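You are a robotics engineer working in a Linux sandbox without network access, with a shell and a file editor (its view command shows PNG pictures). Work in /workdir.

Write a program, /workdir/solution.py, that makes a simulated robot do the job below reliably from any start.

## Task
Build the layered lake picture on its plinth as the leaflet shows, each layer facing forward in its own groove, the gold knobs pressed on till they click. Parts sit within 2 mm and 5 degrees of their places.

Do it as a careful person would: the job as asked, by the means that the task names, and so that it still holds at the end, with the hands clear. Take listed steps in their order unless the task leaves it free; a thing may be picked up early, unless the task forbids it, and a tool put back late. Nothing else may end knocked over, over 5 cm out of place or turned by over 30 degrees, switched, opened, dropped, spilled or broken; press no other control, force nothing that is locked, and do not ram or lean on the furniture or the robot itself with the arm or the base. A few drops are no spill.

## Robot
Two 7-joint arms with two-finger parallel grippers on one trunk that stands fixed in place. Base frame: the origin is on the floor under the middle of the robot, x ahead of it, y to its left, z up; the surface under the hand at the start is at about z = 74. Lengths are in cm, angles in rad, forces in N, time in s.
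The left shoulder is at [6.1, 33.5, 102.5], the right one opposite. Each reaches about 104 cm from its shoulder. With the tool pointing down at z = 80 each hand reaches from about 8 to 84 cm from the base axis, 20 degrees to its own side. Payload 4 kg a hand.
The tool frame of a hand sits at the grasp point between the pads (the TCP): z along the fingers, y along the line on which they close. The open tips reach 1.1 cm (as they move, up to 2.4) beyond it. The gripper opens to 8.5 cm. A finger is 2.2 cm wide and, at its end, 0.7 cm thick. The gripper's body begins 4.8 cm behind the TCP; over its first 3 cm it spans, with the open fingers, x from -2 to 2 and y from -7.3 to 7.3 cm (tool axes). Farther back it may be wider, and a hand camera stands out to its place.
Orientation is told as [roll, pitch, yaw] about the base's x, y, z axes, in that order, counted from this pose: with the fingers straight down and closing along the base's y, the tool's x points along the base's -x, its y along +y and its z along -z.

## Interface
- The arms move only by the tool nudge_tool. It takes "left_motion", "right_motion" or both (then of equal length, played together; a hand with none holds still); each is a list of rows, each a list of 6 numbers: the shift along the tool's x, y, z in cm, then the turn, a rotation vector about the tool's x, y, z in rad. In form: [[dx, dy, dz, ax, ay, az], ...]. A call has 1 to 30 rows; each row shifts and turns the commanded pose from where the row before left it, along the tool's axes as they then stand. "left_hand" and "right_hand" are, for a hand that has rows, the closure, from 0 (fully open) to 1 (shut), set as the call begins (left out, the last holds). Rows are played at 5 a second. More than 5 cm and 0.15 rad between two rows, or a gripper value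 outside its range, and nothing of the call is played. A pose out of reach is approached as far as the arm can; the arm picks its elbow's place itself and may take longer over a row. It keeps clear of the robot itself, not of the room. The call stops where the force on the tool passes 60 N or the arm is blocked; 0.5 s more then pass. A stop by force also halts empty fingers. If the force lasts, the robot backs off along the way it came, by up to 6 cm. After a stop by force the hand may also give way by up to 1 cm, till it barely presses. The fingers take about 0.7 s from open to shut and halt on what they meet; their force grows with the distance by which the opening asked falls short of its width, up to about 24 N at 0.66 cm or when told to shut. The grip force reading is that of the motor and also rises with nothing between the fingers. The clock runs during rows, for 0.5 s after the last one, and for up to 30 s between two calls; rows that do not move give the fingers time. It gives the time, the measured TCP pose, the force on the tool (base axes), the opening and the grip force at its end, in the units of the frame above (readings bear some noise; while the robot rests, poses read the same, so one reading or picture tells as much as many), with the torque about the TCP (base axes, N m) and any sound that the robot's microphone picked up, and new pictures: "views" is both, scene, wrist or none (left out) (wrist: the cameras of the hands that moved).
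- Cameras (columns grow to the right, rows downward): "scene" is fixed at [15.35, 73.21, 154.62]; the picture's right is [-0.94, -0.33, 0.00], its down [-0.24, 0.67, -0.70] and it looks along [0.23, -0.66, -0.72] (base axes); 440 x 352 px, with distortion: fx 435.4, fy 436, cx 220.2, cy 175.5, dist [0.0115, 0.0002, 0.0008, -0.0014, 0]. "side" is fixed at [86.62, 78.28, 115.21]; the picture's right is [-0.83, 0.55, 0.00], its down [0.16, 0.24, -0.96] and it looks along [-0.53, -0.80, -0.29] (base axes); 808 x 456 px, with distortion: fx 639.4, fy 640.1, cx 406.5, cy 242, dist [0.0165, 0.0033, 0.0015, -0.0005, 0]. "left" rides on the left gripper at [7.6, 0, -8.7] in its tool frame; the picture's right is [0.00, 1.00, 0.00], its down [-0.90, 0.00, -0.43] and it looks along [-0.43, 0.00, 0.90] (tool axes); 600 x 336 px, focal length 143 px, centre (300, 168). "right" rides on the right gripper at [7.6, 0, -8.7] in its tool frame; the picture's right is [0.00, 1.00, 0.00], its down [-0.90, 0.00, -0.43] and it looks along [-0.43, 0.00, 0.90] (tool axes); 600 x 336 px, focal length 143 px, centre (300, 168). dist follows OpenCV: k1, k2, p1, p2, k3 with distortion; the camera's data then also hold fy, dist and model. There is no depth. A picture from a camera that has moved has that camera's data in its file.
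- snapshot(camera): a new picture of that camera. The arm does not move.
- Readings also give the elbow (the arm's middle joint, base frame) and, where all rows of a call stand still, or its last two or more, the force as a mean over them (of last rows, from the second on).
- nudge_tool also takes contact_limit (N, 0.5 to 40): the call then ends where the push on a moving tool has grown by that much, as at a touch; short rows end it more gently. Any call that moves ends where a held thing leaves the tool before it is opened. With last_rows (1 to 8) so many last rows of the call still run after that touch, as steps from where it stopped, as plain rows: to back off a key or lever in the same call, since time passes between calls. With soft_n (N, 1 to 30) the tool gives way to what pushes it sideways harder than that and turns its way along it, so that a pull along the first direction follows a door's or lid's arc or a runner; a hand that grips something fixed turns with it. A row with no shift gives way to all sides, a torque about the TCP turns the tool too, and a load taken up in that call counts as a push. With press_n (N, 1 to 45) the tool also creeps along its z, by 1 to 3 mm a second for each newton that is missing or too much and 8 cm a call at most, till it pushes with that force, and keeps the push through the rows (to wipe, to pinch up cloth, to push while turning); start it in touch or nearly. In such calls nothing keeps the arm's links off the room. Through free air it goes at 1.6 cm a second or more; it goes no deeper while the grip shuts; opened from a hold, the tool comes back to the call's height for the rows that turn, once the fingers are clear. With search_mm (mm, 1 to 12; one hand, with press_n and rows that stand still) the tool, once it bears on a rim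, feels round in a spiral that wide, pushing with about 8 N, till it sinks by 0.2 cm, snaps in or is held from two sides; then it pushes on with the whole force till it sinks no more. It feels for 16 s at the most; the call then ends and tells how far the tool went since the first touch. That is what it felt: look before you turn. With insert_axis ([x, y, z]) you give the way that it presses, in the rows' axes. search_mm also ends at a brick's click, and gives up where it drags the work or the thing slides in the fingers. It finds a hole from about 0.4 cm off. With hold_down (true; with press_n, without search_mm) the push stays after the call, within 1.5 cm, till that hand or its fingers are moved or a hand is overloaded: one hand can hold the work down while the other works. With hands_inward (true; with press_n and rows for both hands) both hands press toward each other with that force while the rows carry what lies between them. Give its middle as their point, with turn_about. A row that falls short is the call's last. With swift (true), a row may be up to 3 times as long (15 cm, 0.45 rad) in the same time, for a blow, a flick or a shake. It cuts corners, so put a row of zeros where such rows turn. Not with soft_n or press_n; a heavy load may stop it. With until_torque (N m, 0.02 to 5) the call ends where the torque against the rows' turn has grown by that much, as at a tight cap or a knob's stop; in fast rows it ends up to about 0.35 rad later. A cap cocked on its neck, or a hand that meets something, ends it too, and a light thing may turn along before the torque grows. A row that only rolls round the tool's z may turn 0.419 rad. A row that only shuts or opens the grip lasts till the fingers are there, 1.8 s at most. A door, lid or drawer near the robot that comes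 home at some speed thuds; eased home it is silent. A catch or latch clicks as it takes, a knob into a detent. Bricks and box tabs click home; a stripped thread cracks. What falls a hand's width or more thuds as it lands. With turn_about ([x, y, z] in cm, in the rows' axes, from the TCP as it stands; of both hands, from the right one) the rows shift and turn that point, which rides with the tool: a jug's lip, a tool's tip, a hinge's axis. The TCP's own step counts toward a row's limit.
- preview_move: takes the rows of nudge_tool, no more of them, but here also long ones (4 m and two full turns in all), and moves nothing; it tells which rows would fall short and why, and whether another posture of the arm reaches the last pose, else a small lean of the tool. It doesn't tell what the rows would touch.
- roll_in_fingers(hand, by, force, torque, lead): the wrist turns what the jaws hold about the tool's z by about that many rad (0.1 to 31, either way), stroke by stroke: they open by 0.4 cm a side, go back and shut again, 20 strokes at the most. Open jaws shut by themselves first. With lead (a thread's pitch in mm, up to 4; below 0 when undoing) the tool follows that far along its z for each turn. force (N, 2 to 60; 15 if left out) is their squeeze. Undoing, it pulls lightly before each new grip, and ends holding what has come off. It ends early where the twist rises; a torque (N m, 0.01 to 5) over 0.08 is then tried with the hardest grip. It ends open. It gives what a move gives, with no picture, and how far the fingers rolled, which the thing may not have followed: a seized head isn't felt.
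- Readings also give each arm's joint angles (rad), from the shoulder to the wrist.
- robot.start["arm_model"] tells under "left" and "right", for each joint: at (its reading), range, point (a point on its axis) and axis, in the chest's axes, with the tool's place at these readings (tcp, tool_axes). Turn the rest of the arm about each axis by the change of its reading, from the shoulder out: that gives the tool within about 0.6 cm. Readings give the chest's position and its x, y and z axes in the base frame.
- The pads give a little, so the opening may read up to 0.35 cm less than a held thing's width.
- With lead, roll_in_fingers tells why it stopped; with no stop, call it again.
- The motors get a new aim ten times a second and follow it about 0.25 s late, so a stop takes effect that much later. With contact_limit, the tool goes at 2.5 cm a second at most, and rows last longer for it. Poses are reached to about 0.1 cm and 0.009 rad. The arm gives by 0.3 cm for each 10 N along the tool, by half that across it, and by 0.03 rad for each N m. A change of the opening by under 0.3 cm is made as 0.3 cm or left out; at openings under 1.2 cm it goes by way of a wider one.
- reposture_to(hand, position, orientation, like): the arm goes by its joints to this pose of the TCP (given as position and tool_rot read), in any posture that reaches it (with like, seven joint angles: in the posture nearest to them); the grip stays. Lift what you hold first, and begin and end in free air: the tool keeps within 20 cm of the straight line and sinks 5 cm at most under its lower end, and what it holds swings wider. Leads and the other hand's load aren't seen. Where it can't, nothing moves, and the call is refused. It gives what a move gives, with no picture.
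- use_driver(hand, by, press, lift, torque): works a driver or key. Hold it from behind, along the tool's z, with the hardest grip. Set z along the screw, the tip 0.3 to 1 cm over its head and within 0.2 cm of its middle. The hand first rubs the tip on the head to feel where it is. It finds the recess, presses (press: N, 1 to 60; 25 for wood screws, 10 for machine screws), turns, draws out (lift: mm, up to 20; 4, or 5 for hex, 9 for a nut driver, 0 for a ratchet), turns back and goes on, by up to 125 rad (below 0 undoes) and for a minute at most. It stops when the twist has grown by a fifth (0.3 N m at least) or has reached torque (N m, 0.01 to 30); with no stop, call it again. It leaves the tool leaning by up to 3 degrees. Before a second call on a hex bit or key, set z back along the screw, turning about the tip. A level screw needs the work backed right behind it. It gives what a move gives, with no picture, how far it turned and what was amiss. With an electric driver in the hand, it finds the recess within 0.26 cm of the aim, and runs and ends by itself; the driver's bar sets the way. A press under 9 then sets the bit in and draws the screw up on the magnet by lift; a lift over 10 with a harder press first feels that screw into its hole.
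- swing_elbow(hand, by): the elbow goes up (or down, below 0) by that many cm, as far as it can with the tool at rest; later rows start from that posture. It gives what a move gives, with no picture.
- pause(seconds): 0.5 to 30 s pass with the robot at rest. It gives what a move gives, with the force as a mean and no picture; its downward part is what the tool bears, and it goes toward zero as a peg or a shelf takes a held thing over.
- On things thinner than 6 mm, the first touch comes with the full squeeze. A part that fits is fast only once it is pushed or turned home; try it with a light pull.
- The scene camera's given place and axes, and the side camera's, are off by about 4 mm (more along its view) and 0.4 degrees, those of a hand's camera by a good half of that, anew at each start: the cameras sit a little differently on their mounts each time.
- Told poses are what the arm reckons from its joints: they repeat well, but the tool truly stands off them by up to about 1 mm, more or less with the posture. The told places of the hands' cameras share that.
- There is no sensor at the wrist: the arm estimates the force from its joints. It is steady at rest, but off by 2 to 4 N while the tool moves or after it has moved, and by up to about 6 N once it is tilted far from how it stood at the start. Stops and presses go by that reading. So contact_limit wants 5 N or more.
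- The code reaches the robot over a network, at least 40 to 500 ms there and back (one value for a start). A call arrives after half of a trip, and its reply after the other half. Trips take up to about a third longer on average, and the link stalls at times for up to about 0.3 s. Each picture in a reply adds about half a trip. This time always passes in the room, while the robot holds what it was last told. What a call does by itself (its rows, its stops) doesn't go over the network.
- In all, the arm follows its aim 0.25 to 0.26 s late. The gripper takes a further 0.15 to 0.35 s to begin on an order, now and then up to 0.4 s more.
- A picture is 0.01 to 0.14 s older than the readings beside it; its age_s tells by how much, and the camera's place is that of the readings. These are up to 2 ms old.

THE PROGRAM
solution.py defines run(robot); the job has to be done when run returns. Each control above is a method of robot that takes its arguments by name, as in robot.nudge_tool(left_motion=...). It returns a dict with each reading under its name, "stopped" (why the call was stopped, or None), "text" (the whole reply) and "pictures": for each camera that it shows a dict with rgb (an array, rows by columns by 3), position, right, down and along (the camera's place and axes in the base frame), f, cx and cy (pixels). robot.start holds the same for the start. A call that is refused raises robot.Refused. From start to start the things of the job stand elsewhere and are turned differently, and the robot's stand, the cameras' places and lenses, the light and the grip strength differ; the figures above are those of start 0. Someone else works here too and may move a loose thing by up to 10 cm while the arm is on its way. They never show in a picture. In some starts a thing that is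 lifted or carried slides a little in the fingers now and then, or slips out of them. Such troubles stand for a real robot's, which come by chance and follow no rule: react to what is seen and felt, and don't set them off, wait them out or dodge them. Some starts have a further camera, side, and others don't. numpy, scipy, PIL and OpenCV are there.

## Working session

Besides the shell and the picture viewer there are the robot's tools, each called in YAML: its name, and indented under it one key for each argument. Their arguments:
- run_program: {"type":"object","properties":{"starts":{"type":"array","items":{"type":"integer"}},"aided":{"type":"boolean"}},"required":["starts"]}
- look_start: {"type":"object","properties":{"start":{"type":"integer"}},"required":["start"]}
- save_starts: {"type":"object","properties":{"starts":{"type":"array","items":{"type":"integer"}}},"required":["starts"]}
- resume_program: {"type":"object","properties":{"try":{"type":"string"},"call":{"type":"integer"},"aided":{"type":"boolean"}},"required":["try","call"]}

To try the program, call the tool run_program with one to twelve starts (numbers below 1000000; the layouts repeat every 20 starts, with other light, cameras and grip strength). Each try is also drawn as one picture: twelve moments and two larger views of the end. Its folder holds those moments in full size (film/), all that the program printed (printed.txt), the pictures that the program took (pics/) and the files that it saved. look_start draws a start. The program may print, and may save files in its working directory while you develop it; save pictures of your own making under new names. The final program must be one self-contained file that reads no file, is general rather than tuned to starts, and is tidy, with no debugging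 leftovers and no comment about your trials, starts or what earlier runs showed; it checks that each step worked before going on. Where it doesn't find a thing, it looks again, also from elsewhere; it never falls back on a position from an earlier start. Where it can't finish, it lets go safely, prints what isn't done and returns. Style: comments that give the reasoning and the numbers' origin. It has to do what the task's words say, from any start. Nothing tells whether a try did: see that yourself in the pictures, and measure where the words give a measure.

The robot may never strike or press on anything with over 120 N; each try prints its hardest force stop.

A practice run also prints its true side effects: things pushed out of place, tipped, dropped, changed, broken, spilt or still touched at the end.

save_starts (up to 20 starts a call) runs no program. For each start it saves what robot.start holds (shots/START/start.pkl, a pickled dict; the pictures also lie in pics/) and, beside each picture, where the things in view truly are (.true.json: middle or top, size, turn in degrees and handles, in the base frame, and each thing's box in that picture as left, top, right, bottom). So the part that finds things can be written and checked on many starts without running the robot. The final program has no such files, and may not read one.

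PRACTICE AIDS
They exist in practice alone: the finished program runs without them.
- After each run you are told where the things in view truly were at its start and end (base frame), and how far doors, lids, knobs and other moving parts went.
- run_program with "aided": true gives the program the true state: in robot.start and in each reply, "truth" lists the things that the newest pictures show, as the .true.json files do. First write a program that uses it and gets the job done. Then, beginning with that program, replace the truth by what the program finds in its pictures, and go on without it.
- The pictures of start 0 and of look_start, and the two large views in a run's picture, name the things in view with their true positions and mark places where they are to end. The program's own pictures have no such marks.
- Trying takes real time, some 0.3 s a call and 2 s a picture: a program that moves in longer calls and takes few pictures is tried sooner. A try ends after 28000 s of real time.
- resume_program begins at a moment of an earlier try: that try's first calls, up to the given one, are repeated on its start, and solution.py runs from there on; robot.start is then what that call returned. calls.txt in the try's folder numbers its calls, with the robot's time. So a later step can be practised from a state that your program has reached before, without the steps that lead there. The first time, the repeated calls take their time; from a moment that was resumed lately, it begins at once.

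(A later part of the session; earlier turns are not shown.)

```bash
cd /workdir && cat src/e_plan.py src/f_small.py
```

```text
# ---------------------------------------------------------------- the table from above

TABLE = 74.0                    # its height, from the robot's description
BOARD = (14.0, 12.5, 0.8)       # half sizes and thickness of the two white boards
CELL = 0.3
GRID = np.stack(np.meshgrid(np.arange(10, 85, CELL), np.arange(-66, 54, CELL), indexing="ij"), -1)


def level(z):
    return np.concatenate([GRID, np.full(GRID.shape[:2] + (1,), float(z))], -1)


def cells(points):
    """Grid indices, not rounded."""
    return (np.asarray(points)[..., :2] - GRID[0, 0]) / CELL


def footprint(pose, half_x, half_y):
    local = (GRID - pose.p[:2]) @ pose.R[:2, :2]
    return (np.abs(local) < [half_x, half_y]).all(-1)


def near(point, radius):
    return np.linalg.norm(GRID - point[:2], axis=-1) < radius


def plan(view, image, z):
    """A picture's values as they would lie on a level plane; nan where that isn't in sight."""
    pixels = view.pixels(level(z))
    tips = view.pixels(view.tool([1.1, 0, 2.7]))[1]
    values = view.sample(pixels, np.asarray(image, np.float32))
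    values[~view.inside(pixels) | (pixels[..., 1] > tips)] = np.nan
    return values


def tint(rgb):
    """Log red over green, log blue over green, log green: light only shifts the last."""
    logs = np.log(np.asarray(rgb, np.float32) + 4)
    return np.stack([logs[..., 0] - logs[..., 1], logs[..., 2] - logs[..., 1], logs[..., 1]], -1)


def table_tint(view):
    """The table's tint: the greener of the two big pale surfaces, table and boards."""
    seen = plan(view, tint(cv2.blur(view.rgb, (3, 3))), TABLE)[GRID[..., 0] > 20]
    seen = seen[(np.abs(seen[:, :2]) < 0.3).all(1) & (seen[:, 2] > 4.2)]
    if len(seen) < 1000:
        raise Trouble("the table isn't in sight")
    return np.median(seen[seen[:, 0] < np.percentile(seen[:, 0], 15) + 0.04], 0)


class Colours:
    """What a picture's pixels are made of, judged against the table's tint."""

    def __init__(self, rgb, table):
        self.tint = tint(rgb) - table
        self.red, self.blue, self.light = np.moveaxis(self.tint, -1, 0)
        self.glare = rgb[..., 1] > 228          # only a sunlit board is this bright; it loses its tint
        self.strength = np.hypot(self.red - 0.06, self.blue + 0.02)
        self.hue = np.degrees(np.arctan2(self.blue + 0.02, self.red - 0.06))

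    def dyed(self, low, high, strength):
        return (self.hue > low) & (self.hue < high) & (self.strength > strength)

    @property
    def plain(self):                # bare table or board, in light or in shade
        return (self.strength < 0.15) & (self.light > -0.8)

    @property
    def table(self):
        return self.plain & (self.red < 0.04) & ~self.glare

    @property
    def wood(self):
        return self.dyed(-60, -25, 0.19)

    @property
    def teal(self):
        return (self.red < -0.05) & (self.light < -0.15) & (np.abs(self.blue) < 0.25)


def search(score, inner, outer, yaws=np.arange(0, 180, 3), within=None):
    """The level pose at which a shape fits a score map best, and how well (1 at most).

    inner and outer are rectangles (x, y, half x, half y). The score should be 1 in the
    inner ones and -1 in what the outer ones add to them.
    """
    score = np.nan_to_num(score).astype(np.float32)
    size = int(max(np.hypot(abs(x) + a, abs(y) + b) for x, y, a, b in outer) / CELL) + 1
    steps = np.arange(-size, size + 1) * CELL
    offsets = np.stack(np.meshgrid(steps, steps, indexing="ij"), -1)
    within = np.ones(score.shape, bool) if within is None else within
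    rows, columns = np.nonzero(within)
    crop = tuple(slice(max(0, i.min() - size), i.max() + size + 1) for i in (rows, columns))
    best = (-np.inf,)
    for yaw in np.radians(yaws):
        local = offsets @ about_z(yaw)[:2, :2]

        def cover(rectangles):
            return np.max([np.clip((r[2:] - np.abs(local - r[:2])) / CELL + 0.5, 0, 1).prod(-1)
                           for r in np.array(rectangles)], 0)

        core = cover(inner)
        rim = np.maximum(cover(outer) - core, 0)
        kernel = (core / core.sum() - rim / rim.sum()) / 2
        fit = cv2.filter2D(score[crop], -1, kernel.astype(np.float32), borderType=cv2.BORDER_CONSTANT)
        fit[~within[crop]] = -1
        at = np.unravel_index(fit.argmax(), fit.shape)
        if fit[at] > best[0]:
            best = (float(fit[at]), GRID[crop][at], yaw)
    return flat(*best[1], TABLE, best[2]), best[0]


def agreed(maps):
    """The least of several maps, each counting only where it shows something."""
    return np.fmin.reduce(maps)


def find_plinth(views, near_to=None):
    """The plinth by its wooden top; which way it faces is left open."""
    score = agreed([plan(v, v.colours.wood * 1.0 - v.colours.plain, TABLE + PLINTH[2]) for v in views])
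    pose, fit = search(score, [(0, 0, *PLINTH[:2])], [(0, 0, PLINTH[0] + 1.8, PLINTH[1] + 1.8)],
                       within=None if near_to is None else near(near_to, 14))
    return pose.raised(PLINTH[2]), fit


def find_board(views, within):
    """A white board, with its long sides' axis as x. What stands on it counts for nothing."""
    score = agreed([plan(v, v.colours.plain * 1.0 - 2 * v.colours.table, TABLE + BOARD[2]) for v in views])
    pose, fit = search(score, [(0, 0, *BOARD[:2])], [(0, 0, BOARD[0] + 1.5, BOARD[1] + 1.5)], within=within)
    return pose.raised(BOARD[2]), fit


def find_sides(views, within):
    """Sides standing in their holders: a teal top, either side of the pin, over a dark column."""
    top = TABLE + PLINTH[2] + PANEL[2]
    maps = [np.nan_to_num(plan(v, v.colours.teal, top - 0.1)) for v in views]
    maps += [plan(v, ~v.colours.plain | (v.colours.light < -0.25), top - down) for v in views for down in (4, 8)]
    score, found = 2 * agreed(maps) - 1, []
    within = within & ndimage.binary_dilation(score > 0, iterations=8)
    while within.any() and len(found) < 2:
        pose, fit = search(score, [(0, s * 1.9, PANEL[0], 1.1) for s in (-1, 1)],
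                           [(0, s * 2.5, PANEL[0] + 1.2, 1.7) for s in (-1, 1)], np.arange(0, 180, 3), within)
        if fit < 0.3:
            break
        within &= ~near(pose.p, 5)
        pose = pose.raised(PLINTH[2])
        # The grooves are on the side where the ribs' wood shows beside the teal.
        ribs = np.array([[0.8, y, PANEL[2] - 0.1] for y in np.arange(-2.8, 2.9, 0.2) if abs(y) > 1])
        ways = [pose, pose * flat(0, 0, 0, np.pi)]
        reds = [sum(v.sample(v.pixels(way(ribs)), v.colours.red).mean() for v in views) for way in ways]
        note("  side", pose.p, "%.2f" % fit, np.array(reds))
        found.append(ways[int(np.argmax(reds))])
    return found


def find_plate(views, away):
    """The top plate by its wooden frame round a plain window."""
    score = agreed([plan(v, v.colours.wood * 1.0 - v.colours.plain, TABLE + 2.0) for v in views])
    (x, y, _), (a, b) = PLATE, WINDOW
    bars = [(0, s * (y + b) / 2, x, (y - b) / 2) for s in (-1, 1)]
    bars += [(s * (x + a) / 2, 0, (x - a) / 2, y) for s in (-1, 1)]
    return search(score, bars, [(0, 0, x + 1.2, y + 1.2)], within=~away)


def find_rack(views, slots, board):
    """The rack by the top edges of the layers that still stand in these slots (-3 to 3)."""
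    top = TABLE + BOARD[2] + LAYER[2]
    score = 2 * agreed([plan(v, ~v.colours.plain, top - 0.1) for v in views]) - 1
    # The layers stand along the board's short sides, their fronts toward the robot.
    yaw = np.degrees(board.yaw + np.pi / 2) % 180 - 180
    pose, fit = search(score, [(0, RACK_PITCH * k, LAYER[0], 0.25) for k in slots],
                       [(0, RACK_PITCH * k, LAYER[0] + 1.5, 1.3) for k in slots],
                       yaw + np.arange(-6, 6.1, 1.5), near(board.p, 1.8))
    return pose.raised(BOARD[2]), fit


def layer_tint(views, pose):
    """The tint of a layer's top bar, from the views that see it from aside."""
    samples = []
    for view in views:
        eye = pose.inv(view.camera.p)
        bar = pose([[x, np.sign(eye[1]) * LAYER[1], LAYER[2] - 0.45] for x in np.arange(-6, 6.1, 0.5)])
        seen = view.shows(bar)
        if seen.sum() > 8:
            samples.append((abs(eye[1]) / eye[2], np.median(view.sample(view.pixels(bar[seen]), view.colours.tint), 0)))
    if not samples:
        raise Trouble("a layer isn't in sight")
    return max(samples, key=lambda sample: sample[0])[1]


def unlike(seen, name):
    """How far a tint is from a layer's; lightness counts less, as it depends on the shade."""
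    return np.linalg.norm((seen - LAYERS[name]) * [1, 1, 0.3])


# ---------------------------------------------------------------- knobs and roses

def rings(profile, n=24):
    """Points on circles about the z axis, one circle for each (radius, height)."""
    angle = np.arange(n) * 2 * np.pi / n
    return np.concatenate([np.c_[r * np.cos(angle), r * np.sin(angle), np.full(n, z)] for r, z in profile])


def along(axis, p=(0, 0, 0)):
    """A frame with this z axis and a level y axis."""
    heading, tilt = np.arctan2(axis[1], axis[0]), np.arccos(np.clip(axis[2], -1, 1))
    return Pose(p, about_z(heading) @ turn([0, tilt, 0]))


PEG = 1.3                                                 # the length of a rose's peg
LEVELS = TABLE + np.array([0, BOARD[2], PLINTH[2]])       # what a small part may rest on


class Knob:
    """A round part's frame lies at the end that goes first onto its seat; z runs to its top."""
    name, hues = "gold knob", (-95, -58)
    width, middle = 1.9, 1.0            # between the pads; height of the coloured body's middle
    body = rings([(0.95, 0), (0.95, 1.7), (0.86, 1.91), (0.65, 2.0)])
    blur = np.full(len(body), 0.04)     # how far the outline may stray from these points
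    peg, solid = None, body
    flank = (0.0, 1.8)                  # from where to where the pads can bear on it
    rests = (0, 90)                     # the ways in which it can safely be put down, the best first
    tilts = (0, 90, 180)                # the ways in which it can rest on a level top


class PinkRose:
    name, hues = "pink rose", (0, 50)
    width, middle = 2.2, 1.9
    body = rings([(0.88, 1.3), (1.15, 2.3), (0.6, 2.6)])
    blur = np.repeat([0.04, 0.15, 0.15], 24)        # the disc under the petals is truly round
    peg = rings([(0.29, 0), (0.29, 1.3)], 8)
    solid = np.r_[peg, rings([(0.88, 1.3), (1.1, 1.5), (1.1, 2.6)])]
    flank = (1.5, 2.6)
    rests = (62, 90)
    tilts = (0, 62, 90, 180)


class GreenRose(PinkRose):
    name, hues = "green rose", (-100, -62)


class Outline:
    """The blob of a small part's colour round a point in a picture, enlarged for finer edges."""
    ZOOM = 3
    WAYS = rings([(1, 0)])[:, :2]

    def __init__(self, view, point, kind, table):
        self.view = view
        self.scale = self.ZOOM * view.f / view.camera.inv(point)[2]        # enlarged pixels per cm
        half = int(3.6 * self.scale)
        self.corner = view.pixels(point) - half / self.ZOOM
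        steps = np.arange(2 * half + 1) / self.ZOOM
        self.colours = Colours(view.sample(self.corner + np.stack(np.meshgrid(steps, steps), -1)), table)
        self.wood = self.colours.dyed(-62, -20, 0.16)
        dyed = ndimage.binary_opening(self.colours.dyed(*kind.hues, 0.24), iterations=2)
        blobs, _ = ndimage.label(ndimage.binary_closing(dyed, iterations=2))
        rows, columns = np.indices(blobs.shape)
        shares = np.bincount(blobs[np.hypot(rows - half, columns - half) < 1.6 * self.scale])
        shares[0] = 0
        self.mask = ndimage.binary_fill_holes(blobs == shares.argmax()) & (shares.max() > 0)
        self.area = self.mask.sum() / self.scale ** 2
        if self.mask.any():
            self.reach = (np.argwhere(self.mask)[:, ::-1] @ self.WAYS.T).max(0) + 0.5

    def note_ground(self, pose, kind):
        """Mark each pixel of the whole picture: 1 for bare ground, -1 for another thing, 0 if it tells nothing."""
        colours = self.view.colours
        self.ground = np.float32(colours.strength < 0.15) * (colours.light > -1.6) - (colours.strength > 0.2)
        own = cv2.convexHull(np.round(self.view.pixels(pose(kind.solid * [1.25, 1.25, 1]))).astype(np.int32))
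        cv2.fillConvexPoly(self.ground, own, 0)

    def pixels(self, points):
        return (self.view.pixels(points) - self.corner) * self.ZOOM

    def drawn(self, points):
        hull = cv2.convexHull(np.round(self.pixels(points) * 16).astype(np.int32))
        return cv2.fillConvexPoly(np.zeros(self.mask.shape, np.uint8), hull, 1, shift=4) > 0

    def equations(self, pose, kind):
        """For each way out of the blob: how a shift moves the model's outline, and how far it has to go."""
        world = pose(kind.body)
        reach = self.pixels(world) @ self.WAYS.T
        outermost = reach.argmax(0)
        middle = pose([0, 0, kind.middle])
        slopes = (self.pixels(middle + 0.01 * np.eye(3)) - self.pixels(middle)) / 0.01
        return np.c_[self.WAYS @ slopes.T, self.reach - reach.max(0)] / (kind.blur[outermost, None] * self.scale)

    def mismatch(self, pose, kind):
        """The area (square cm) on which picture and model disagree, less what speaks for the model."""
        body = self.drawn(pose(kind.body))
        wrong = (body ^ self.mask).sum() / self.scale ** 2
        facing = unit(pose.p - self.view.camera.p) @ pose.R[:, 2]       # 1 if the lower end faces the camera
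        if kind.peg is None:
            # A knob's hole is far darker than the face round it.
            hole, face = (np.median(self.view.sample(self.pixels(pose(rings([(r, 0)], 8))), self.colours.light))
                          for r in (0.12, 0.68))
            return wrong - 4 * max(facing - 0.1, 0) * (min(face - hole, 1.0) - 0.3)
        # A peg is a thin strip of wood; wood that goes on beside it is something else.
        free = ~body | (facing > 0)
        peg = self.drawn(pose(kind.peg)) & free
        beside = self.drawn(pose(kind.peg * [2.6, 2.6, 1])) & free & ~peg
        score = (peg & ~self.wood).sum() - (peg & self.wood).sum() + (beside & self.wood).sum()
        return wrong + 2 * score / self.scale ** 2


def fit_small(outlines, kind, middle, axis):
    """The pose with this axis that fits the outlines best."""
    pose = along(axis, middle - kind.middle * axis)
    for _ in range(3):
        rows = np.concatenate([outline.equations(pose, kind) for outline in outlines])
        weight = 1 / np.sqrt(1 + (rows[:, 3:] / 2) ** 2)
        pose = pose.shifted(np.linalg.lstsq(rows[:, :3] * weight, rows[:, 3] * weight[:, 0], rcond=0.02)[0])
    return pose


def lowest(pose, kind):
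    return pose(kind.solid)[:, 2].min()


def pose_small(outlines, kind, middle):
    """Try the ways in which the part can rest. Returns the best pose, its cost and its lead over any unlike one."""
    def trial(tilt, heading):
        pose = fit_small(outlines, kind, middle, tilted(tilt, heading))
        afloat = max(np.abs(LEVELS - lowest(pose, kind)).min() - 0.3, 0)
        return np.mean([outline.mismatch(pose, kind) for outline in outlines]) + 2 * afloat, tilt, heading, pose

    trials = [trial(tilt, heading) for tilt in kind.tilts for heading in range(0, 360 if 0 < tilt < 180 else 1, 15)]
    _, tilt, heading, _ = min(trials, key=lambda t: t[0])
    cost, _, _, pose = min((trial(tilt, heading + more) for more in range(-9, 10, 3)), key=lambda t: t[0])
    rival = min(t[0] for t in trials if t[3].R[:, 2] @ pose.R[:, 2] < 0.5)
    return pose, cost, rival - cost


def goldness(outlines):
    """Above 0 for a knob, below for the green rose: their hues are close, but the knob is redder."""
    colours = np.concatenate([o.colours.tint[ndimage.binary_erosion(o.mask, iterations=5)] for o in outlines])
    bright = colours[colours[:, 2] >= np.median(colours[:, 2])]
    return np.median(bright[:, 0] + 0.2 * bright[:, 1]) - 0.11


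def small_spots(view, kind, boxes):
    """Where blobs of about this part's colour and size lie on the table, the likeliest first."""
    colours = view.colours
    blobs, count = ndimage.label(ndimage.binary_opening(colours.dyed(*kind.hues, 0.25), np.ones((2, 2))))
    spots = []
    for number, window in enumerate(ndimage.find_objects(blobs), 1):
        pixels = np.argwhere(blobs[window] == number) + [window[0].start, window[1].start]
        pixel = pixels.mean(0)[::-1]
        if view.rays(pixel)[2] > -0.2:
            continue
        point = view.on_level(pixel, TABLE + 1.7)
        area = len(pixels) * (view.camera.inv(point)[2] / view.f) ** 2
        if 1.2 < area < 12 and len(pixels) > 0.35 * blobs[window].size and view.shows(point[None], boxes, 0)[0]:
            red, blue, _ = np.median(colours.tint[tuple(pixels.T)], 0)
            gold = red + 0.2 * blue > 0.11
            spots.append((kind is not PinkRose and gold != (kind is Knob), point))
    return [point for _, point in sorted(spots, key=lambda spot: spot[0])]


# ---------------------------------------------------------------- room for the gripper

def filled(low, high, spacing):
    """Points through a box and through its mirror image across the tool's y."""
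    steps = [np.linspace(a, b, int(np.ceil((b - a) / spacing)) + 1) for a, b in zip(low, high)]
    points = np.stack(np.meshgrid(*steps), -1).reshape(-1, 3)
    return np.r_[points, points * [1, -1, 1]]


def finger_points(width, opening):
    """The pads and the links behind them, all the way from this opening to a part's width."""
    near, far, tip = width / 2 + 0.1, opening / 2, finger_reach(width)
    return np.r_[filled([-1.1, near, tip - 2], [1.1, far + 0.66, tip], 0.7),
                 filled([-0.7, far + 1.35, tip - 2], [0.7, far + 1.35, tip - 0.65], 0.7)]


# Linkage, body, camera, the box opposite it and the wrist, from the description and from pictures of the hand.
BODY = np.r_[filled([-2, 0, -4.8], [2, 4.5, -1.3], 1.5), filled([-2, 0, -8.5], [2, 7.3, -4.8], 2),
             filled([4, 0, -11.5], [9.7, 4.5, -8.5], 2), filled([-5.6, 0, -12.5], [-4, 3, -8.5], 2),
             rings([(4.5, z) for z in (-8.5, -10.5, -13, -16)] + [(7, z) for z in range(-19, -38, -3)], 12)]


def clearance(points, boxes):
    return min(points[:, 2].min() - TABLE, *(box.distance(points).min() for box in boxes))


def occupied(points, outlines):
    """Which points may lie in a loose thing: no picture shows bare ground behind them, and some show a thing."""
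    bare, thing = np.zeros((2, len(points)), bool)
    for outline in outlines:
        pixels = outline.view.pixels(points)
        seen = outline.view.sample(pixels[:, None], outline.ground)[:, 0]
        bare |= seen > 0.5
        thing |= seen < -0.5
    return thing & ~bare & (points[:, 2] < TABLE + 3.5)


def round_grips(kind, lean):
    """Tool poses in a round part's frame at this lean, each with its flaw: the less it holds, the more."""
    tip, grips = finger_reach(kind.width), []
    flank = np.linspace([0, 0, kind.flank[0]], [0, 0, kind.flank[1]], 20)
    for across in (0, 0.4, -0.4, 0.8, -0.8):
        for depth in np.arange(-0.3, 1.7, 0.15):
            grip = hand_down(flank.mean(0), 0, lean) * Pose([across, 0, depth - tip])
            local = grip.inv(flank)
            held = np.ptp(kind.flank) * ((np.abs(local[:, 0]) < 1.1) & (local[:, 2] < tip)).mean()
            if held > 0.55:
                grips.append((2 * (np.ptp(kind.flank) - held) - depth + abs(across), grip))
    return sorted(grips, key=lambda grip: grip[0])


def self_clear(tool):
    """Whether the wrist, 31 cm behind the TCP, stays well off the robot's trunk."""
    return tool([0, 0, -31])[0] > 17


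def tilted(tilt, heading):
    """The direction that is tilted from the vertical by so many degrees, toward a heading."""
    return about_z(np.radians(heading)) @ turn([0, np.radians(tilt), 0]) @ UP


def tilt_of(pose):
    return np.degrees(np.arccos(np.clip(pose.R[2, 2], -1, 1)))


def seen_shift(hand, view, kind, pose):
    """How far a small part is seen from this pose, across the line of sight; None if it isn't seen."""
    middle = pose([0, 0, kind.middle])
    outline = Outline(view, middle, kind, hand.table)
    return fit_small([outline], kind, middle, pose.R[:, 2]).p - pose.p if outline.area > 1 else None


def pattern(spacing, radius):
    """Level shifts on a honeycomb, the nearest first."""
    steps = np.arange(-8, 9)
    points = [spacing * np.array([i + j / 2, j * np.sqrt(3) / 2, 0]) for i in steps for j in steps]
    return sorted((p for p in points if np.linalg.norm(p) < radius), key=lambda p: np.hypot(p[0], 1.3 * p[1]))
```

```bash
cd /workdir && cat src/m_builder.py
```

```text
# ---------------------------------------------------------------- the job

TOP = TABLE + PLINTH[2] + PANEL[2]      # of the sides' panels, once they stand in the plinth
CLEAR = TOP + 6.5                       # TCP height at which empty fingers pass over pins and knobs
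SIDE_GRIPS = [(np.pi / 2, 1.4), (-np.pi / 2, 1.4), (0, 6.0), (np.pi, 6.0)]      # the tool's yaw, the width


def camera_over(point, z, yaw):
    """The tool pose, fingers down, that puts the camera at height z over the point."""
    pose = hand_down([0, 0, 0], yaw)
    return pose.shifted([point[0], point[1], z] - pose.R @ MOUNT.p)


def refine(views, pose, edges, spread, reaches=(6, 3, 1.5), boxes=()):
    """Fit a thing's pose to the pictures; spread is its expected error along and about its axes."""
    fit = Fit(views, lambda x: [(v.camera, pose.moved(x)) for v in views], edges, np.zeros(6),
              np.maximum(spread, 1e-4), reaches, boxes)
    return pose.moved(fit.x), fit


class Builder:
    def __init__(self, robot):
        self.right, self.left = Hand(robot, "right"), Hand(robot, "left")
        self.parked, self.calibrated = set(), set()
        self.plinth = self.board = self.rack_board = self.plate = None
        self.built = []                 # (pose, low, high) of what stands on the plinth, in its frame
        self.marks = []                 # (pose, edges) of those things that help to measure it
        self.trim = {}                  # the shift that let the last layer in, for each way of holding it
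        self.rack = {}                  # each layer's slot in the rack
        self.rack_pose = None
        self.crowns = []                # (seat, height) of the knobs and roses in their places
        self.overview, self.emptied = None, []      # the last high picture, and spots cleared since
        self.leaflet_x = None

    # ---- hands

    def park(self, hand):
        """Out to its own side, clear of the other arm and of the work."""
        if hand not in self.parked:
            shoulder = hand.chain.points[1]
            place = [shoulder[0] + 36, shoulder[1] + np.copysign(18, shoulder[1]), TOP + 19]
            hand.travel(self.easiest(hand, [hand_down(place, k * np.pi / 4) for k in range(8)]), CLEAR + 4)
            self.parked.add(hand)

    def use(self, hand):
        self.park(self.left if hand is self.right else self.right)
        self.parked.discard(hand)
        if hand not in self.calibrated and self.plinth:
            self.calibrate(hand)
        return hand

    @staticmethod
    def effort(hand, poses):
        """How far the last joint has to turn, and the tool to lean, to pass these poses; inf if out of reach."""
        postures = [hand.chain.posture(pose, margin=0.25) for pose in poses]
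        if any(q is None for q in postures):
            return np.inf
        rolls = np.array([hand.q[6] + hand.q[2]] + [q[6] for q in postures])
        awkward = 4 * np.maximum(np.abs(rolls[1:]) - 2.2, 0).sum() + 30 * any(q[2] for q in postures)
        return np.abs(np.diff(rolls)).sum() + awkward + 100 * max(1 + pose.R[2, 2] for pose in poses)

    def easiest(self, hand, options, poses=lambda option: [option], extra=0.0):
        efforts = np.array([self.effort(hand, poses(option)) for option in options]) + extra
        if not options or efforts.min() == np.inf:
            raise Trouble("out of the %s hand's reach" % hand.side)
        return options[int(efforts.argmin())]

    def look_down(self, hand, point, z, yaws=np.arange(8) * np.pi / 4):
        """A picture from over the point; from lower down if the arm can't hold the camera so high."""
        poses = [camera_over(point, z, yaw) for yaw in yaws]
        poses = [pose.at_height(min(pose.p[2], hand.chain.ceiling(pose) - 1)) for pose in poses]
        lowest = min(z + MOUNT.p[2], max(pose.p[2] for pose in poses)) - 3
        hand.travel(self.easiest(hand, [pose for pose in poses if pose.p[2] > max(lowest, CLEAR - 2)]), hand.safe)
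        return hand.look()

    # ---- the plinth

    def boxes(self):
        return [Box(self.plinth * pose, low, high) for pose, low, high in self.built]

    def edges(self, view, pose):
        return plinth_edges(view, pose) + [e.placed(place) for place, more in self.marks for e in more(view, pose * place)]

    def track_plinth(self, view, held=()):
        """Measure the plinth where it was last seen. False if it isn't there any more."""
        pose, fit = refine([view], self.plinth, self.edges, [0.5, 0.5, 0.05, 0, 0, 0.05],
                           boxes=self.boxes() + list(held))
        note("  plinth", view.index, fit.x[:3], "%.2f" % np.degrees(fit.x[5]), fit.error[:2], fit.count, fit.sought)
        if fit.share < 0.55 or fit.error[:2].max() > 0.1:
            return False
        self.plinth = pose.at_height(TABLE + PLINTH[2])
        return True

    def seek_plinth(self, hand):
        """Look for the plinth from high up, then measure it from nearer."""
        for shift in ([0, 0], [-6, -8], [-6, 8]):
            view = self.look_down(hand, self.plinth.p[:2] + shift, TOP + 27)
            pose, fit = find_plinth([view], self.plinth.p)
            last = self.plinth
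            self.plinth = pose * flat(0, 0, 0, np.pi * (abs(wrap(pose.yaw - last.yaw)) > np.pi / 2))
            note("  sought plinth", pose.p, fit)
            if fit > 0.25 and self.track_plinth(view):
                return
            self.plinth = last
        raise Trouble("the plinth isn't to be seen")

    def face_plinth(self, view):
        """Settle which way the plinth faces: its dark slots lie toward the back."""
        spots = np.array([[s * SLOT[0], y, -0.2] for s in (-1, 1) for y in np.arange(1.4, 3.1, 0.2)])
        ways = [self.plinth, self.plinth * flat(0, 0, 0, np.pi)]
        self.plinth = min(ways, key=lambda way: view.sample(view.pixels(way(spots)), view.colours.light).mean())

    def calibrate(self, hand):
        """Find how the camera sits on its mount, from three turns of the hand over the plinth."""
        for _ in range(3):
            away = self.plinth.p - hand.chain.points[0]
            yaws = np.arctan2(away[1], away[0]) - np.radians([70, 180, 290])
            views = []
            for yaw in yaws[::-1 if (hand.q[6] + hand.q[2]) < 0 else 1]:
                hand.travel(camera_over(self.plinth.p, TOP + 15.5, yaw), CLEAR)
                views.append(hand.look())
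                if len(views) == 1 and not self.built:
                    self.plinth, _ = find_plinth(views, self.plinth.p)
                    self.face_plinth(views[0])
            guess = self.plinth
            # The mount is said to be off by about 3 mm and 0.3 degrees.
            fit = Fit(views, lambda x: [(v.told.moved(x[:6]), guess.moved(np.r_[x[6:9], 0, 0, x[9]])) for v in views],
                      self.edges, np.zeros(10), [0.3] * 3 + [0.005] * 3 + [1, 1, 0.02, 0.1], (7, 4, 2, 1.5), self.boxes())
            note("cal", hand.side, MOUNT.R @ fit.x[:3], np.degrees(fit.x[3:6]), fit.x[6:9], fit.count, fit.sought)
            if fit.share > 0.75:
                hand.fix = Pose().moved(fit.x[:6])
                self.plinth = guess.moved(np.r_[fit.x[6:9], 0, 0, fit.x[9]])
                self.plinth.p[2] = TABLE + PLINTH[2]
                self.calibrated.add(hand)
                return
            self.seek_plinth(hand)
        raise Trouble("the %s camera could not be calibrated" % hand.side)

    def survey(self):
        """Find the plinth and the two boards from high over the middle of the table."""
        hand = self.use(self.right)
        for place in ([40, -4], [48, -14], [32, 4]):
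            view = self.look_down(hand, place, TOP + 35, [0, -np.pi])
            plinth, plinth_fit = find_plinth([view])
            plate, plate_fit = find_plate([view], footprint(plinth, 10, 6.4))
            board, board_fit = find_board([view], near(plate.p, 14))
            rack, rack_fit = find_board([view], ~near(board.p, 25))
            note("survey", plinth.p, plinth_fit, plate.p, plate_fit, board.p, board_fit, rack.p, rack_fit)
            if min(plinth_fit, plate_fit) > 0.45 and min(board_fit, rack_fit) > 0.3:
                self.plinth, self.board, self.rack_board = plinth, board, rack
                self.leaflet_x = board.p[0] + 16
                return
        raise Trouble("the plinth and the two boards aren't all to be seen")

    def hover(self, hand, pose_for, held_box):
        """Carry a part to pose_for(plinth), and look from there; follow the plinth if it has moved."""
        for _ in range(3):
            hand.travel(pose_for(self.plinth), hand.safe)
            view = hand.look()
            if self.track_plinth(view, held_box(view)):
                return view
            self.seek_plinth(hand)
        raise Trouble("the plinth can't be measured")

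    # ---- the sides

    def board_views(self, hand, board):
        """Two pictures from over a board, and the board in them."""
        for _ in range(2):
            views = [self.look_down(hand, board.p[:2] + [6 * s, 3 * s], TOP + 27, [-np.pi / 2, np.pi / 2]) for s in (-1, 1)]
            found, fit = find_board(views, near(board.p, 14))
            note("  board", found.p, np.degrees(found.yaw), fit)
            if fit < 0.3:
                raise Trouble("a board isn't to be seen")
            moved, board = np.linalg.norm(found.p - board.p), found
            if moved < 3:
                break
        return views, board

    def take_side(self, hand, slot):
        views, self.board = self.board_views(hand, self.board)
        sides = find_sides(views, footprint(self.board, *BOARD[:2]))
        if not sides:
            raise Trouble("no side stands on the board")
        side = min(sides, key=lambda side: np.linalg.norm(side.p - self.plinth.p))
        # The pads take the panel's back and the ribs, or, where the wrist can't turn so, its narrow ends.
        grips = [hand_down([RIB / 2, 0, PANEL[2] - 3.0 + finger_reach(width)], yaw) for yaw, width in SIDE_GRIPS]
        grip = self.easiest(hand, grips, lambda grip: [side * grip, self.plinth * slot * grip], np.array([0, 0, 15, 15]))
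        width = SIDE_GRIPS[grips.index(grip)][1]
        end_on = self.easiest(hand, grips[:2], lambda look: [side * look, side * grip])
        for _ in range(3):
            hand.travel((side * end_on).raised(6), CLEAR, min(width + 2, 7.4))
            view = hand.look()
            side, fit = refine([view], side, side_edges, [0.4, 0.4, 0.05, 0.003, 0.003, 0.08])
            note("side seen", view.index, fit.x[:3], np.degrees(fit.x[3:]), fit.count, fit.sought)
            if fit.share < 0.5:
                break
            if fit.share > 0.75:
                return self.take(hand, side, grip, width)
        raise Trouble("the side isn't where it was")

    def take(self, hand, part, grip, width):
        """Come down on a part and grip it. Returns its pose in the tool's frame, and a picture."""
        goal, opening = part * grip, hand.width
        hand.travel(goal.raised(np.clip(hand.aim.p[2] - goal.p[2], 3.5, 6)), hand.aim.p[2])
        if hand.lower(goal.p[2], 0.5, 8):
            hand.move(hand.aim.raised(4))
            raise Trouble("the fingers met something on the way down")
        if abs(hand.grip(0) - width) > 0.08 + 0.08 * width:
            got = hand.width
            hand.grip(opening)
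            hand.move(hand.aim.raised(4))
            raise Trouble("the fingers closed to %.2f cm, not %.2f" % (got, width))
        # The pads turn and centre the part; only its place along them stays as it was seen.
        view = hand.look()
        held = view.tool.inv * part
        return Pose(np.array([1, 0, 1]) * held.p + [0, grip.inv.p[1], 0], grip.inv.R), view

    def held_pose(self, view, held, edges, spread):
        pose, fit = refine([view], view.tool * held, edges, spread, (7, 4, 2, 1.5))
        note("  held", view.index, fit.x[:3], np.degrees(fit.x[3:]), fit.count, fit.sought)
        return view.tool.inv * pose if fit.share > 0.5 else held

    def set_side(self, sign):
        hand = self.use(self.right)
        slot = flat(sign * SLOT[0], SLOT[1], 0, np.pi * (sign > 0))
        held, _ = self.take_side(hand, slot)
        width = hand.width
        hand.safe = CLEAR + 8.5
        hand.move((hand.aim.raised(2.4), 0.8))
        self.hover(hand, lambda plinth: (plinth * slot * held.inv).raised(TENON + 2.5),
                   lambda view: [Box(view.tool * held, *SIDE_BOX)])
        home = self.plinth * slot * held.inv
        # A touch beside the slot tells how far the side has slid in the pads.
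        hand.move(home.shifted(-sign * 0.5 * self.plinth.R[:, 0]).raised(TENON + 2.5))
        rim = hand.touch(home.p[2] + TENON - 0.25)
        note("  rim %.2f" % (rim - home.p[2] - TENON))
        if not hand.feed(home, rim, rim - TENON + 0.1, pattern(0.13, 0.45)):
            raise Trouble("the side's tenon doesn't go into its slot")
        hand.press(10)
        note("  side depth %.2f" % (rim - hand.pose.p[2]))
        hand.grip(min(width + 2, 7.4))
        hand.safe = CLEAR
        hand.move(hand.aim.raised(6))
        self.built.append((slot, *SIDE_BOX))
        self.marks.append((slot, top_edges))
        self.track_plinth(hand.look())

    # ---- the layers

    def read_rack(self, hand, names):
        """Find the rack, and by their colours which of these layers stands in which slot."""
        views, self.rack_board = self.board_views(hand, self.rack_board)
        slots = [self.rack[name] for name in names] if self.rack else list(range(-3, 4))
        self.rack_pose, fit = find_rack(views, slots, self.rack_board)
        tints = [layer_tint(views, self.rack_pose * Pose([0, RACK_PITCH * k, 0])) for k in slots]
        costs = np.array([[unlike(seen, name) for seen in tints] for name in names])
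        _, chosen = linear_sum_assignment(costs)
        note("rack", self.rack_pose.p, np.degrees(self.rack_pose.yaw), fit, chosen, costs[np.arange(len(names)), chosen])
        if fit < 0.3:
            raise Trouble("the layers aren't to be seen in their rack")
        self.rack = {name: slots[k] for name, k in zip(names, chosen)}

    def take_layer(self, hand, name, groove):
        names = list(LAYERS)
        if self.rack_pose is None:
            self.read_rack(hand, names[names.index(name):])
        stand = Pose([0, RACK_PITCH * self.rack[name], 0])
        layer = self.rack_pose * stand
        # The top bar sits deep in the pads. A lean serves where the rack is too near for the elbow.
        grips = [hand_down([0, 0, LAYER[2] - depth], yaw, lean) * Pose([0, 0, -finger_reach(0)])
                 for yaw in (0, np.pi) for lean, depth in ((0, 2.8), (0.45, 2.1))]
        grip = self.easiest(hand, grips, lambda grip: [layer * grip, self.plinth * groove * grip])
        for _ in range(3):
            over = camera_over(layer.p, layer.p[2] + LAYER[2] + 15.5, (layer * grip).yaw - np.pi)
            hand.travel(over * Pose([0.3, 0, 0]), hand.aim.p[2] if _ else CLEAR, 1.7)
            view = hand.look()
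            layer, fit = refine([view], layer, layer_edges, [0.6, 0.4, 0.3, 0.003, 0.002, 0.04], (7, 7, 3, 1.5))
            layer = flat(*layer.p[:2], TABLE + BOARD[2], layer.yaw)
            note(name, view.index, fit.x[:3], np.degrees(fit.x[3:]), fit.error[:2], fit.count, fit.sought)
            if fit.share < 0.5:
                break
            if fit.share > 0.8 and fit.error[0] < 0.06:
                self.rack_pose = layer * stand.inv
                return self.take(hand, layer, grip, 2 * LAYER[1])
        self.rack_pose = None
        raise Trouble("the %s layer isn't where it was" % name)

    @staticmethod
    def corner_shift(view, held):
        """How far along its length the held layer's lower corner is seen from its place; None if unclear."""
        _, fit = refine([view], view.tool * held, layer_corner, [1, 0, 0, 0, 0, 0], (8, 3))
        return fit.x[0] if fit.share > 0.5 else None

    def set_layer(self, name):
        hand = self.use(self.left)
        groove = Pose([0, SLOT[1] + GROOVE_PITCH * (3 - list(LAYERS).index(name)), 0])
        held, _ = self.take_layer(hand, name, groove)
        hand.safe = CLEAR + 8.5
        hand.move((hand.aim.raised(1.6), 0.8))
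        # From behind the plinth, the lower corner shows against the table and the frame is in sight.
        view = self.hover(hand, lambda plinth: plinth * Pose([0, 7.5, PANEL[2] + 3.5]) * held.inv,
                          lambda view: [Box(view.tool * held, *LAYER_BOX)])
        note("  corner", self.corner_shift(view, held))
        self.slide_in(hand, self.plinth * groove, held, name)
        hand.safe = CLEAR
        self.built.append((groove, *LAYER_BOX))
        hand.move(hand.aim.raised(4))
        self.track_plinth(hand.look())

    def slide_in(self, hand, seat, held, name):
        """Lower a layer into its grooves; where it lands on a side, try a little further along or across."""
        way = held.R[0, 0] > 0
        # The fingers are thicker than the gap to the last layer, so they stop just over its top.
        tips = (seat * held.inv)([[-1.1, 0, finger_reach(0)], [1.1, 0, finger_reach(0)]])[:, 2].min()
        hand.move((seat * held.inv).raised(PANEL[2] + 3.5))
        for shift in [(0, 0), (0.13, 0), (-0.13, 0), (0.26, 0), (-0.26, 0), (0, 0.2), (0, -0.2),
                      (0.15, 0.2), (-0.15, -0.2), (0.15, -0.2), (-0.15, 0.2), (0.4, 0), (-0.4, 0)]:
            shift = self.trim.get(way, 0) + np.r_[shift, 0]
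            home = seat * Pose(shift) * held.inv
            hand.move(home.at_height(hand.aim.p[2]))
            if not hand.lower(home.p[2] + PANEL[2] - 0.6, 0.3, 6) and not hand.lower(home.p[2] + TOP + 0.1 - tips, 0.5, 8):
                self.trim[way] = shift / 2
                break
            note("  blocked", shift, hand.pose.p - home.p, hand.reply[hand.side + "_moment"])
            hand.move(hand.aim.at_height(max(hand.pose.p[2], home.p[2] + PANEL[2]) + 0.5))
        else:
            raise Trouble("the %s layer doesn't slide in" % name)
        hand.play([hand.aim] * 2, 1.3)
        # If the shutting fingers meet nothing, the layer has run down to its seat; else they push it there.
        if hand.grip(0) > 0.12:
            over = hand.aim
            hand.grip(1.3)
            hand.move(over.raised(4))
            hand.grip(0)
            if hand.lower(over.p[2] - 0.2, 0.4, 12) and hand.pose.p[2] > over.p[2]:
                raise Trouble("the %s layer sticks in its grooves" % name)

    # ---- the top plate

    def set_plate(self):
        hand = self.use(self.right)
        seat = Pose([0, SLOT[1], PANEL[2] + PLATE[2]])
        view = self.look_down(hand, self.board.p, TOP + 24)
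        plate, fit = find_plate([view], footprint(self.plinth, 10, 6.4))
        if fit < 0.45:
            raise Trouble("the top plate isn't to be seen")
        plate = plate.at_height(TABLE + 2.3)
        # The pads take the long edges, and end 0.6 cm under the plate. It fits either way round.
        grips = [hand_down([0, 0, finger_reach(2 * PLATE[1]) - PLATE[2] - 0.6], yaw) for yaw in (0, np.pi)]
        ways = [(grip, seat * flat(0, 0, 0, yaw)) for grip in grips for yaw in (0, np.pi)]
        grip, seat = self.easiest(hand, ways, lambda way: [plate * way[0], self.plinth * way[1] * way[0]])
        hand.travel(plate * grip * Pose([-MOUNT.p[0] + 1, 0, -10]), CLEAR, 6.9)
        view = hand.look()
        plate, fit = refine([view], plate, plate_edges, [0.5, 0.5, 0.3, 0, 0, 0.05])
        note("plate", view.index, plate.p, fit.x[:3], np.degrees(fit.x[3:]), fit.count, fit.sought)
        if fit.share < 0.6:
            raise Trouble("the top plate isn't where it was")
        held, _ = self.take(hand, plate, grip, 2 * PLATE[1])
        hand.safe = CLEAR + 1
        hand.move((hand.aim.raised(1.6), 0.8))
        # The plate would hide the frame, so the camera looks from in front of its middle.
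        aside = Pose([-(seat * held.inv)(MOUNT.p)[0], -8, PIN + 4])
        view = self.hover(hand, lambda plinth: plinth * aside * seat * held.inv,
                          lambda view: [Box(view.tool * held, *PLATE_BOX)])
        held = self.held_pose(view, held, held_plate_edges, [0.2, 0.1, 0.5, 0.01, 0.04, 0.01])
        home = self.plinth * seat * held.inv
        hand.move(home.raised(PIN + 4), home.raised(PIN + 0.5))
        hand.look()
        hand.lower(home.p[2] - 0.3, 0.3)
        note("  plate depth", hand.pose.p - home.p)
        if hand.pose.p[2] > home.p[2] + 0.5:
            hand.look()
            hand.press(12, 2, search_mm=3)
        hand.press(10)
        note("  plate depth", hand.pose.p - home.p)
        hand.look()
        if hand.pose.p[2] > home.p[2] + 0.4:
            raise Trouble("the top plate didn't go down over the pins")
        hand.grip(6.9)
        hand.safe = CLEAR
        hand.move(hand.aim.raised(6))
        self.built.append((seat, *PLATE_BOX))
        self.marks = [(seat, fitted_plate_edges)]
        self.track_plinth(hand.look())
```

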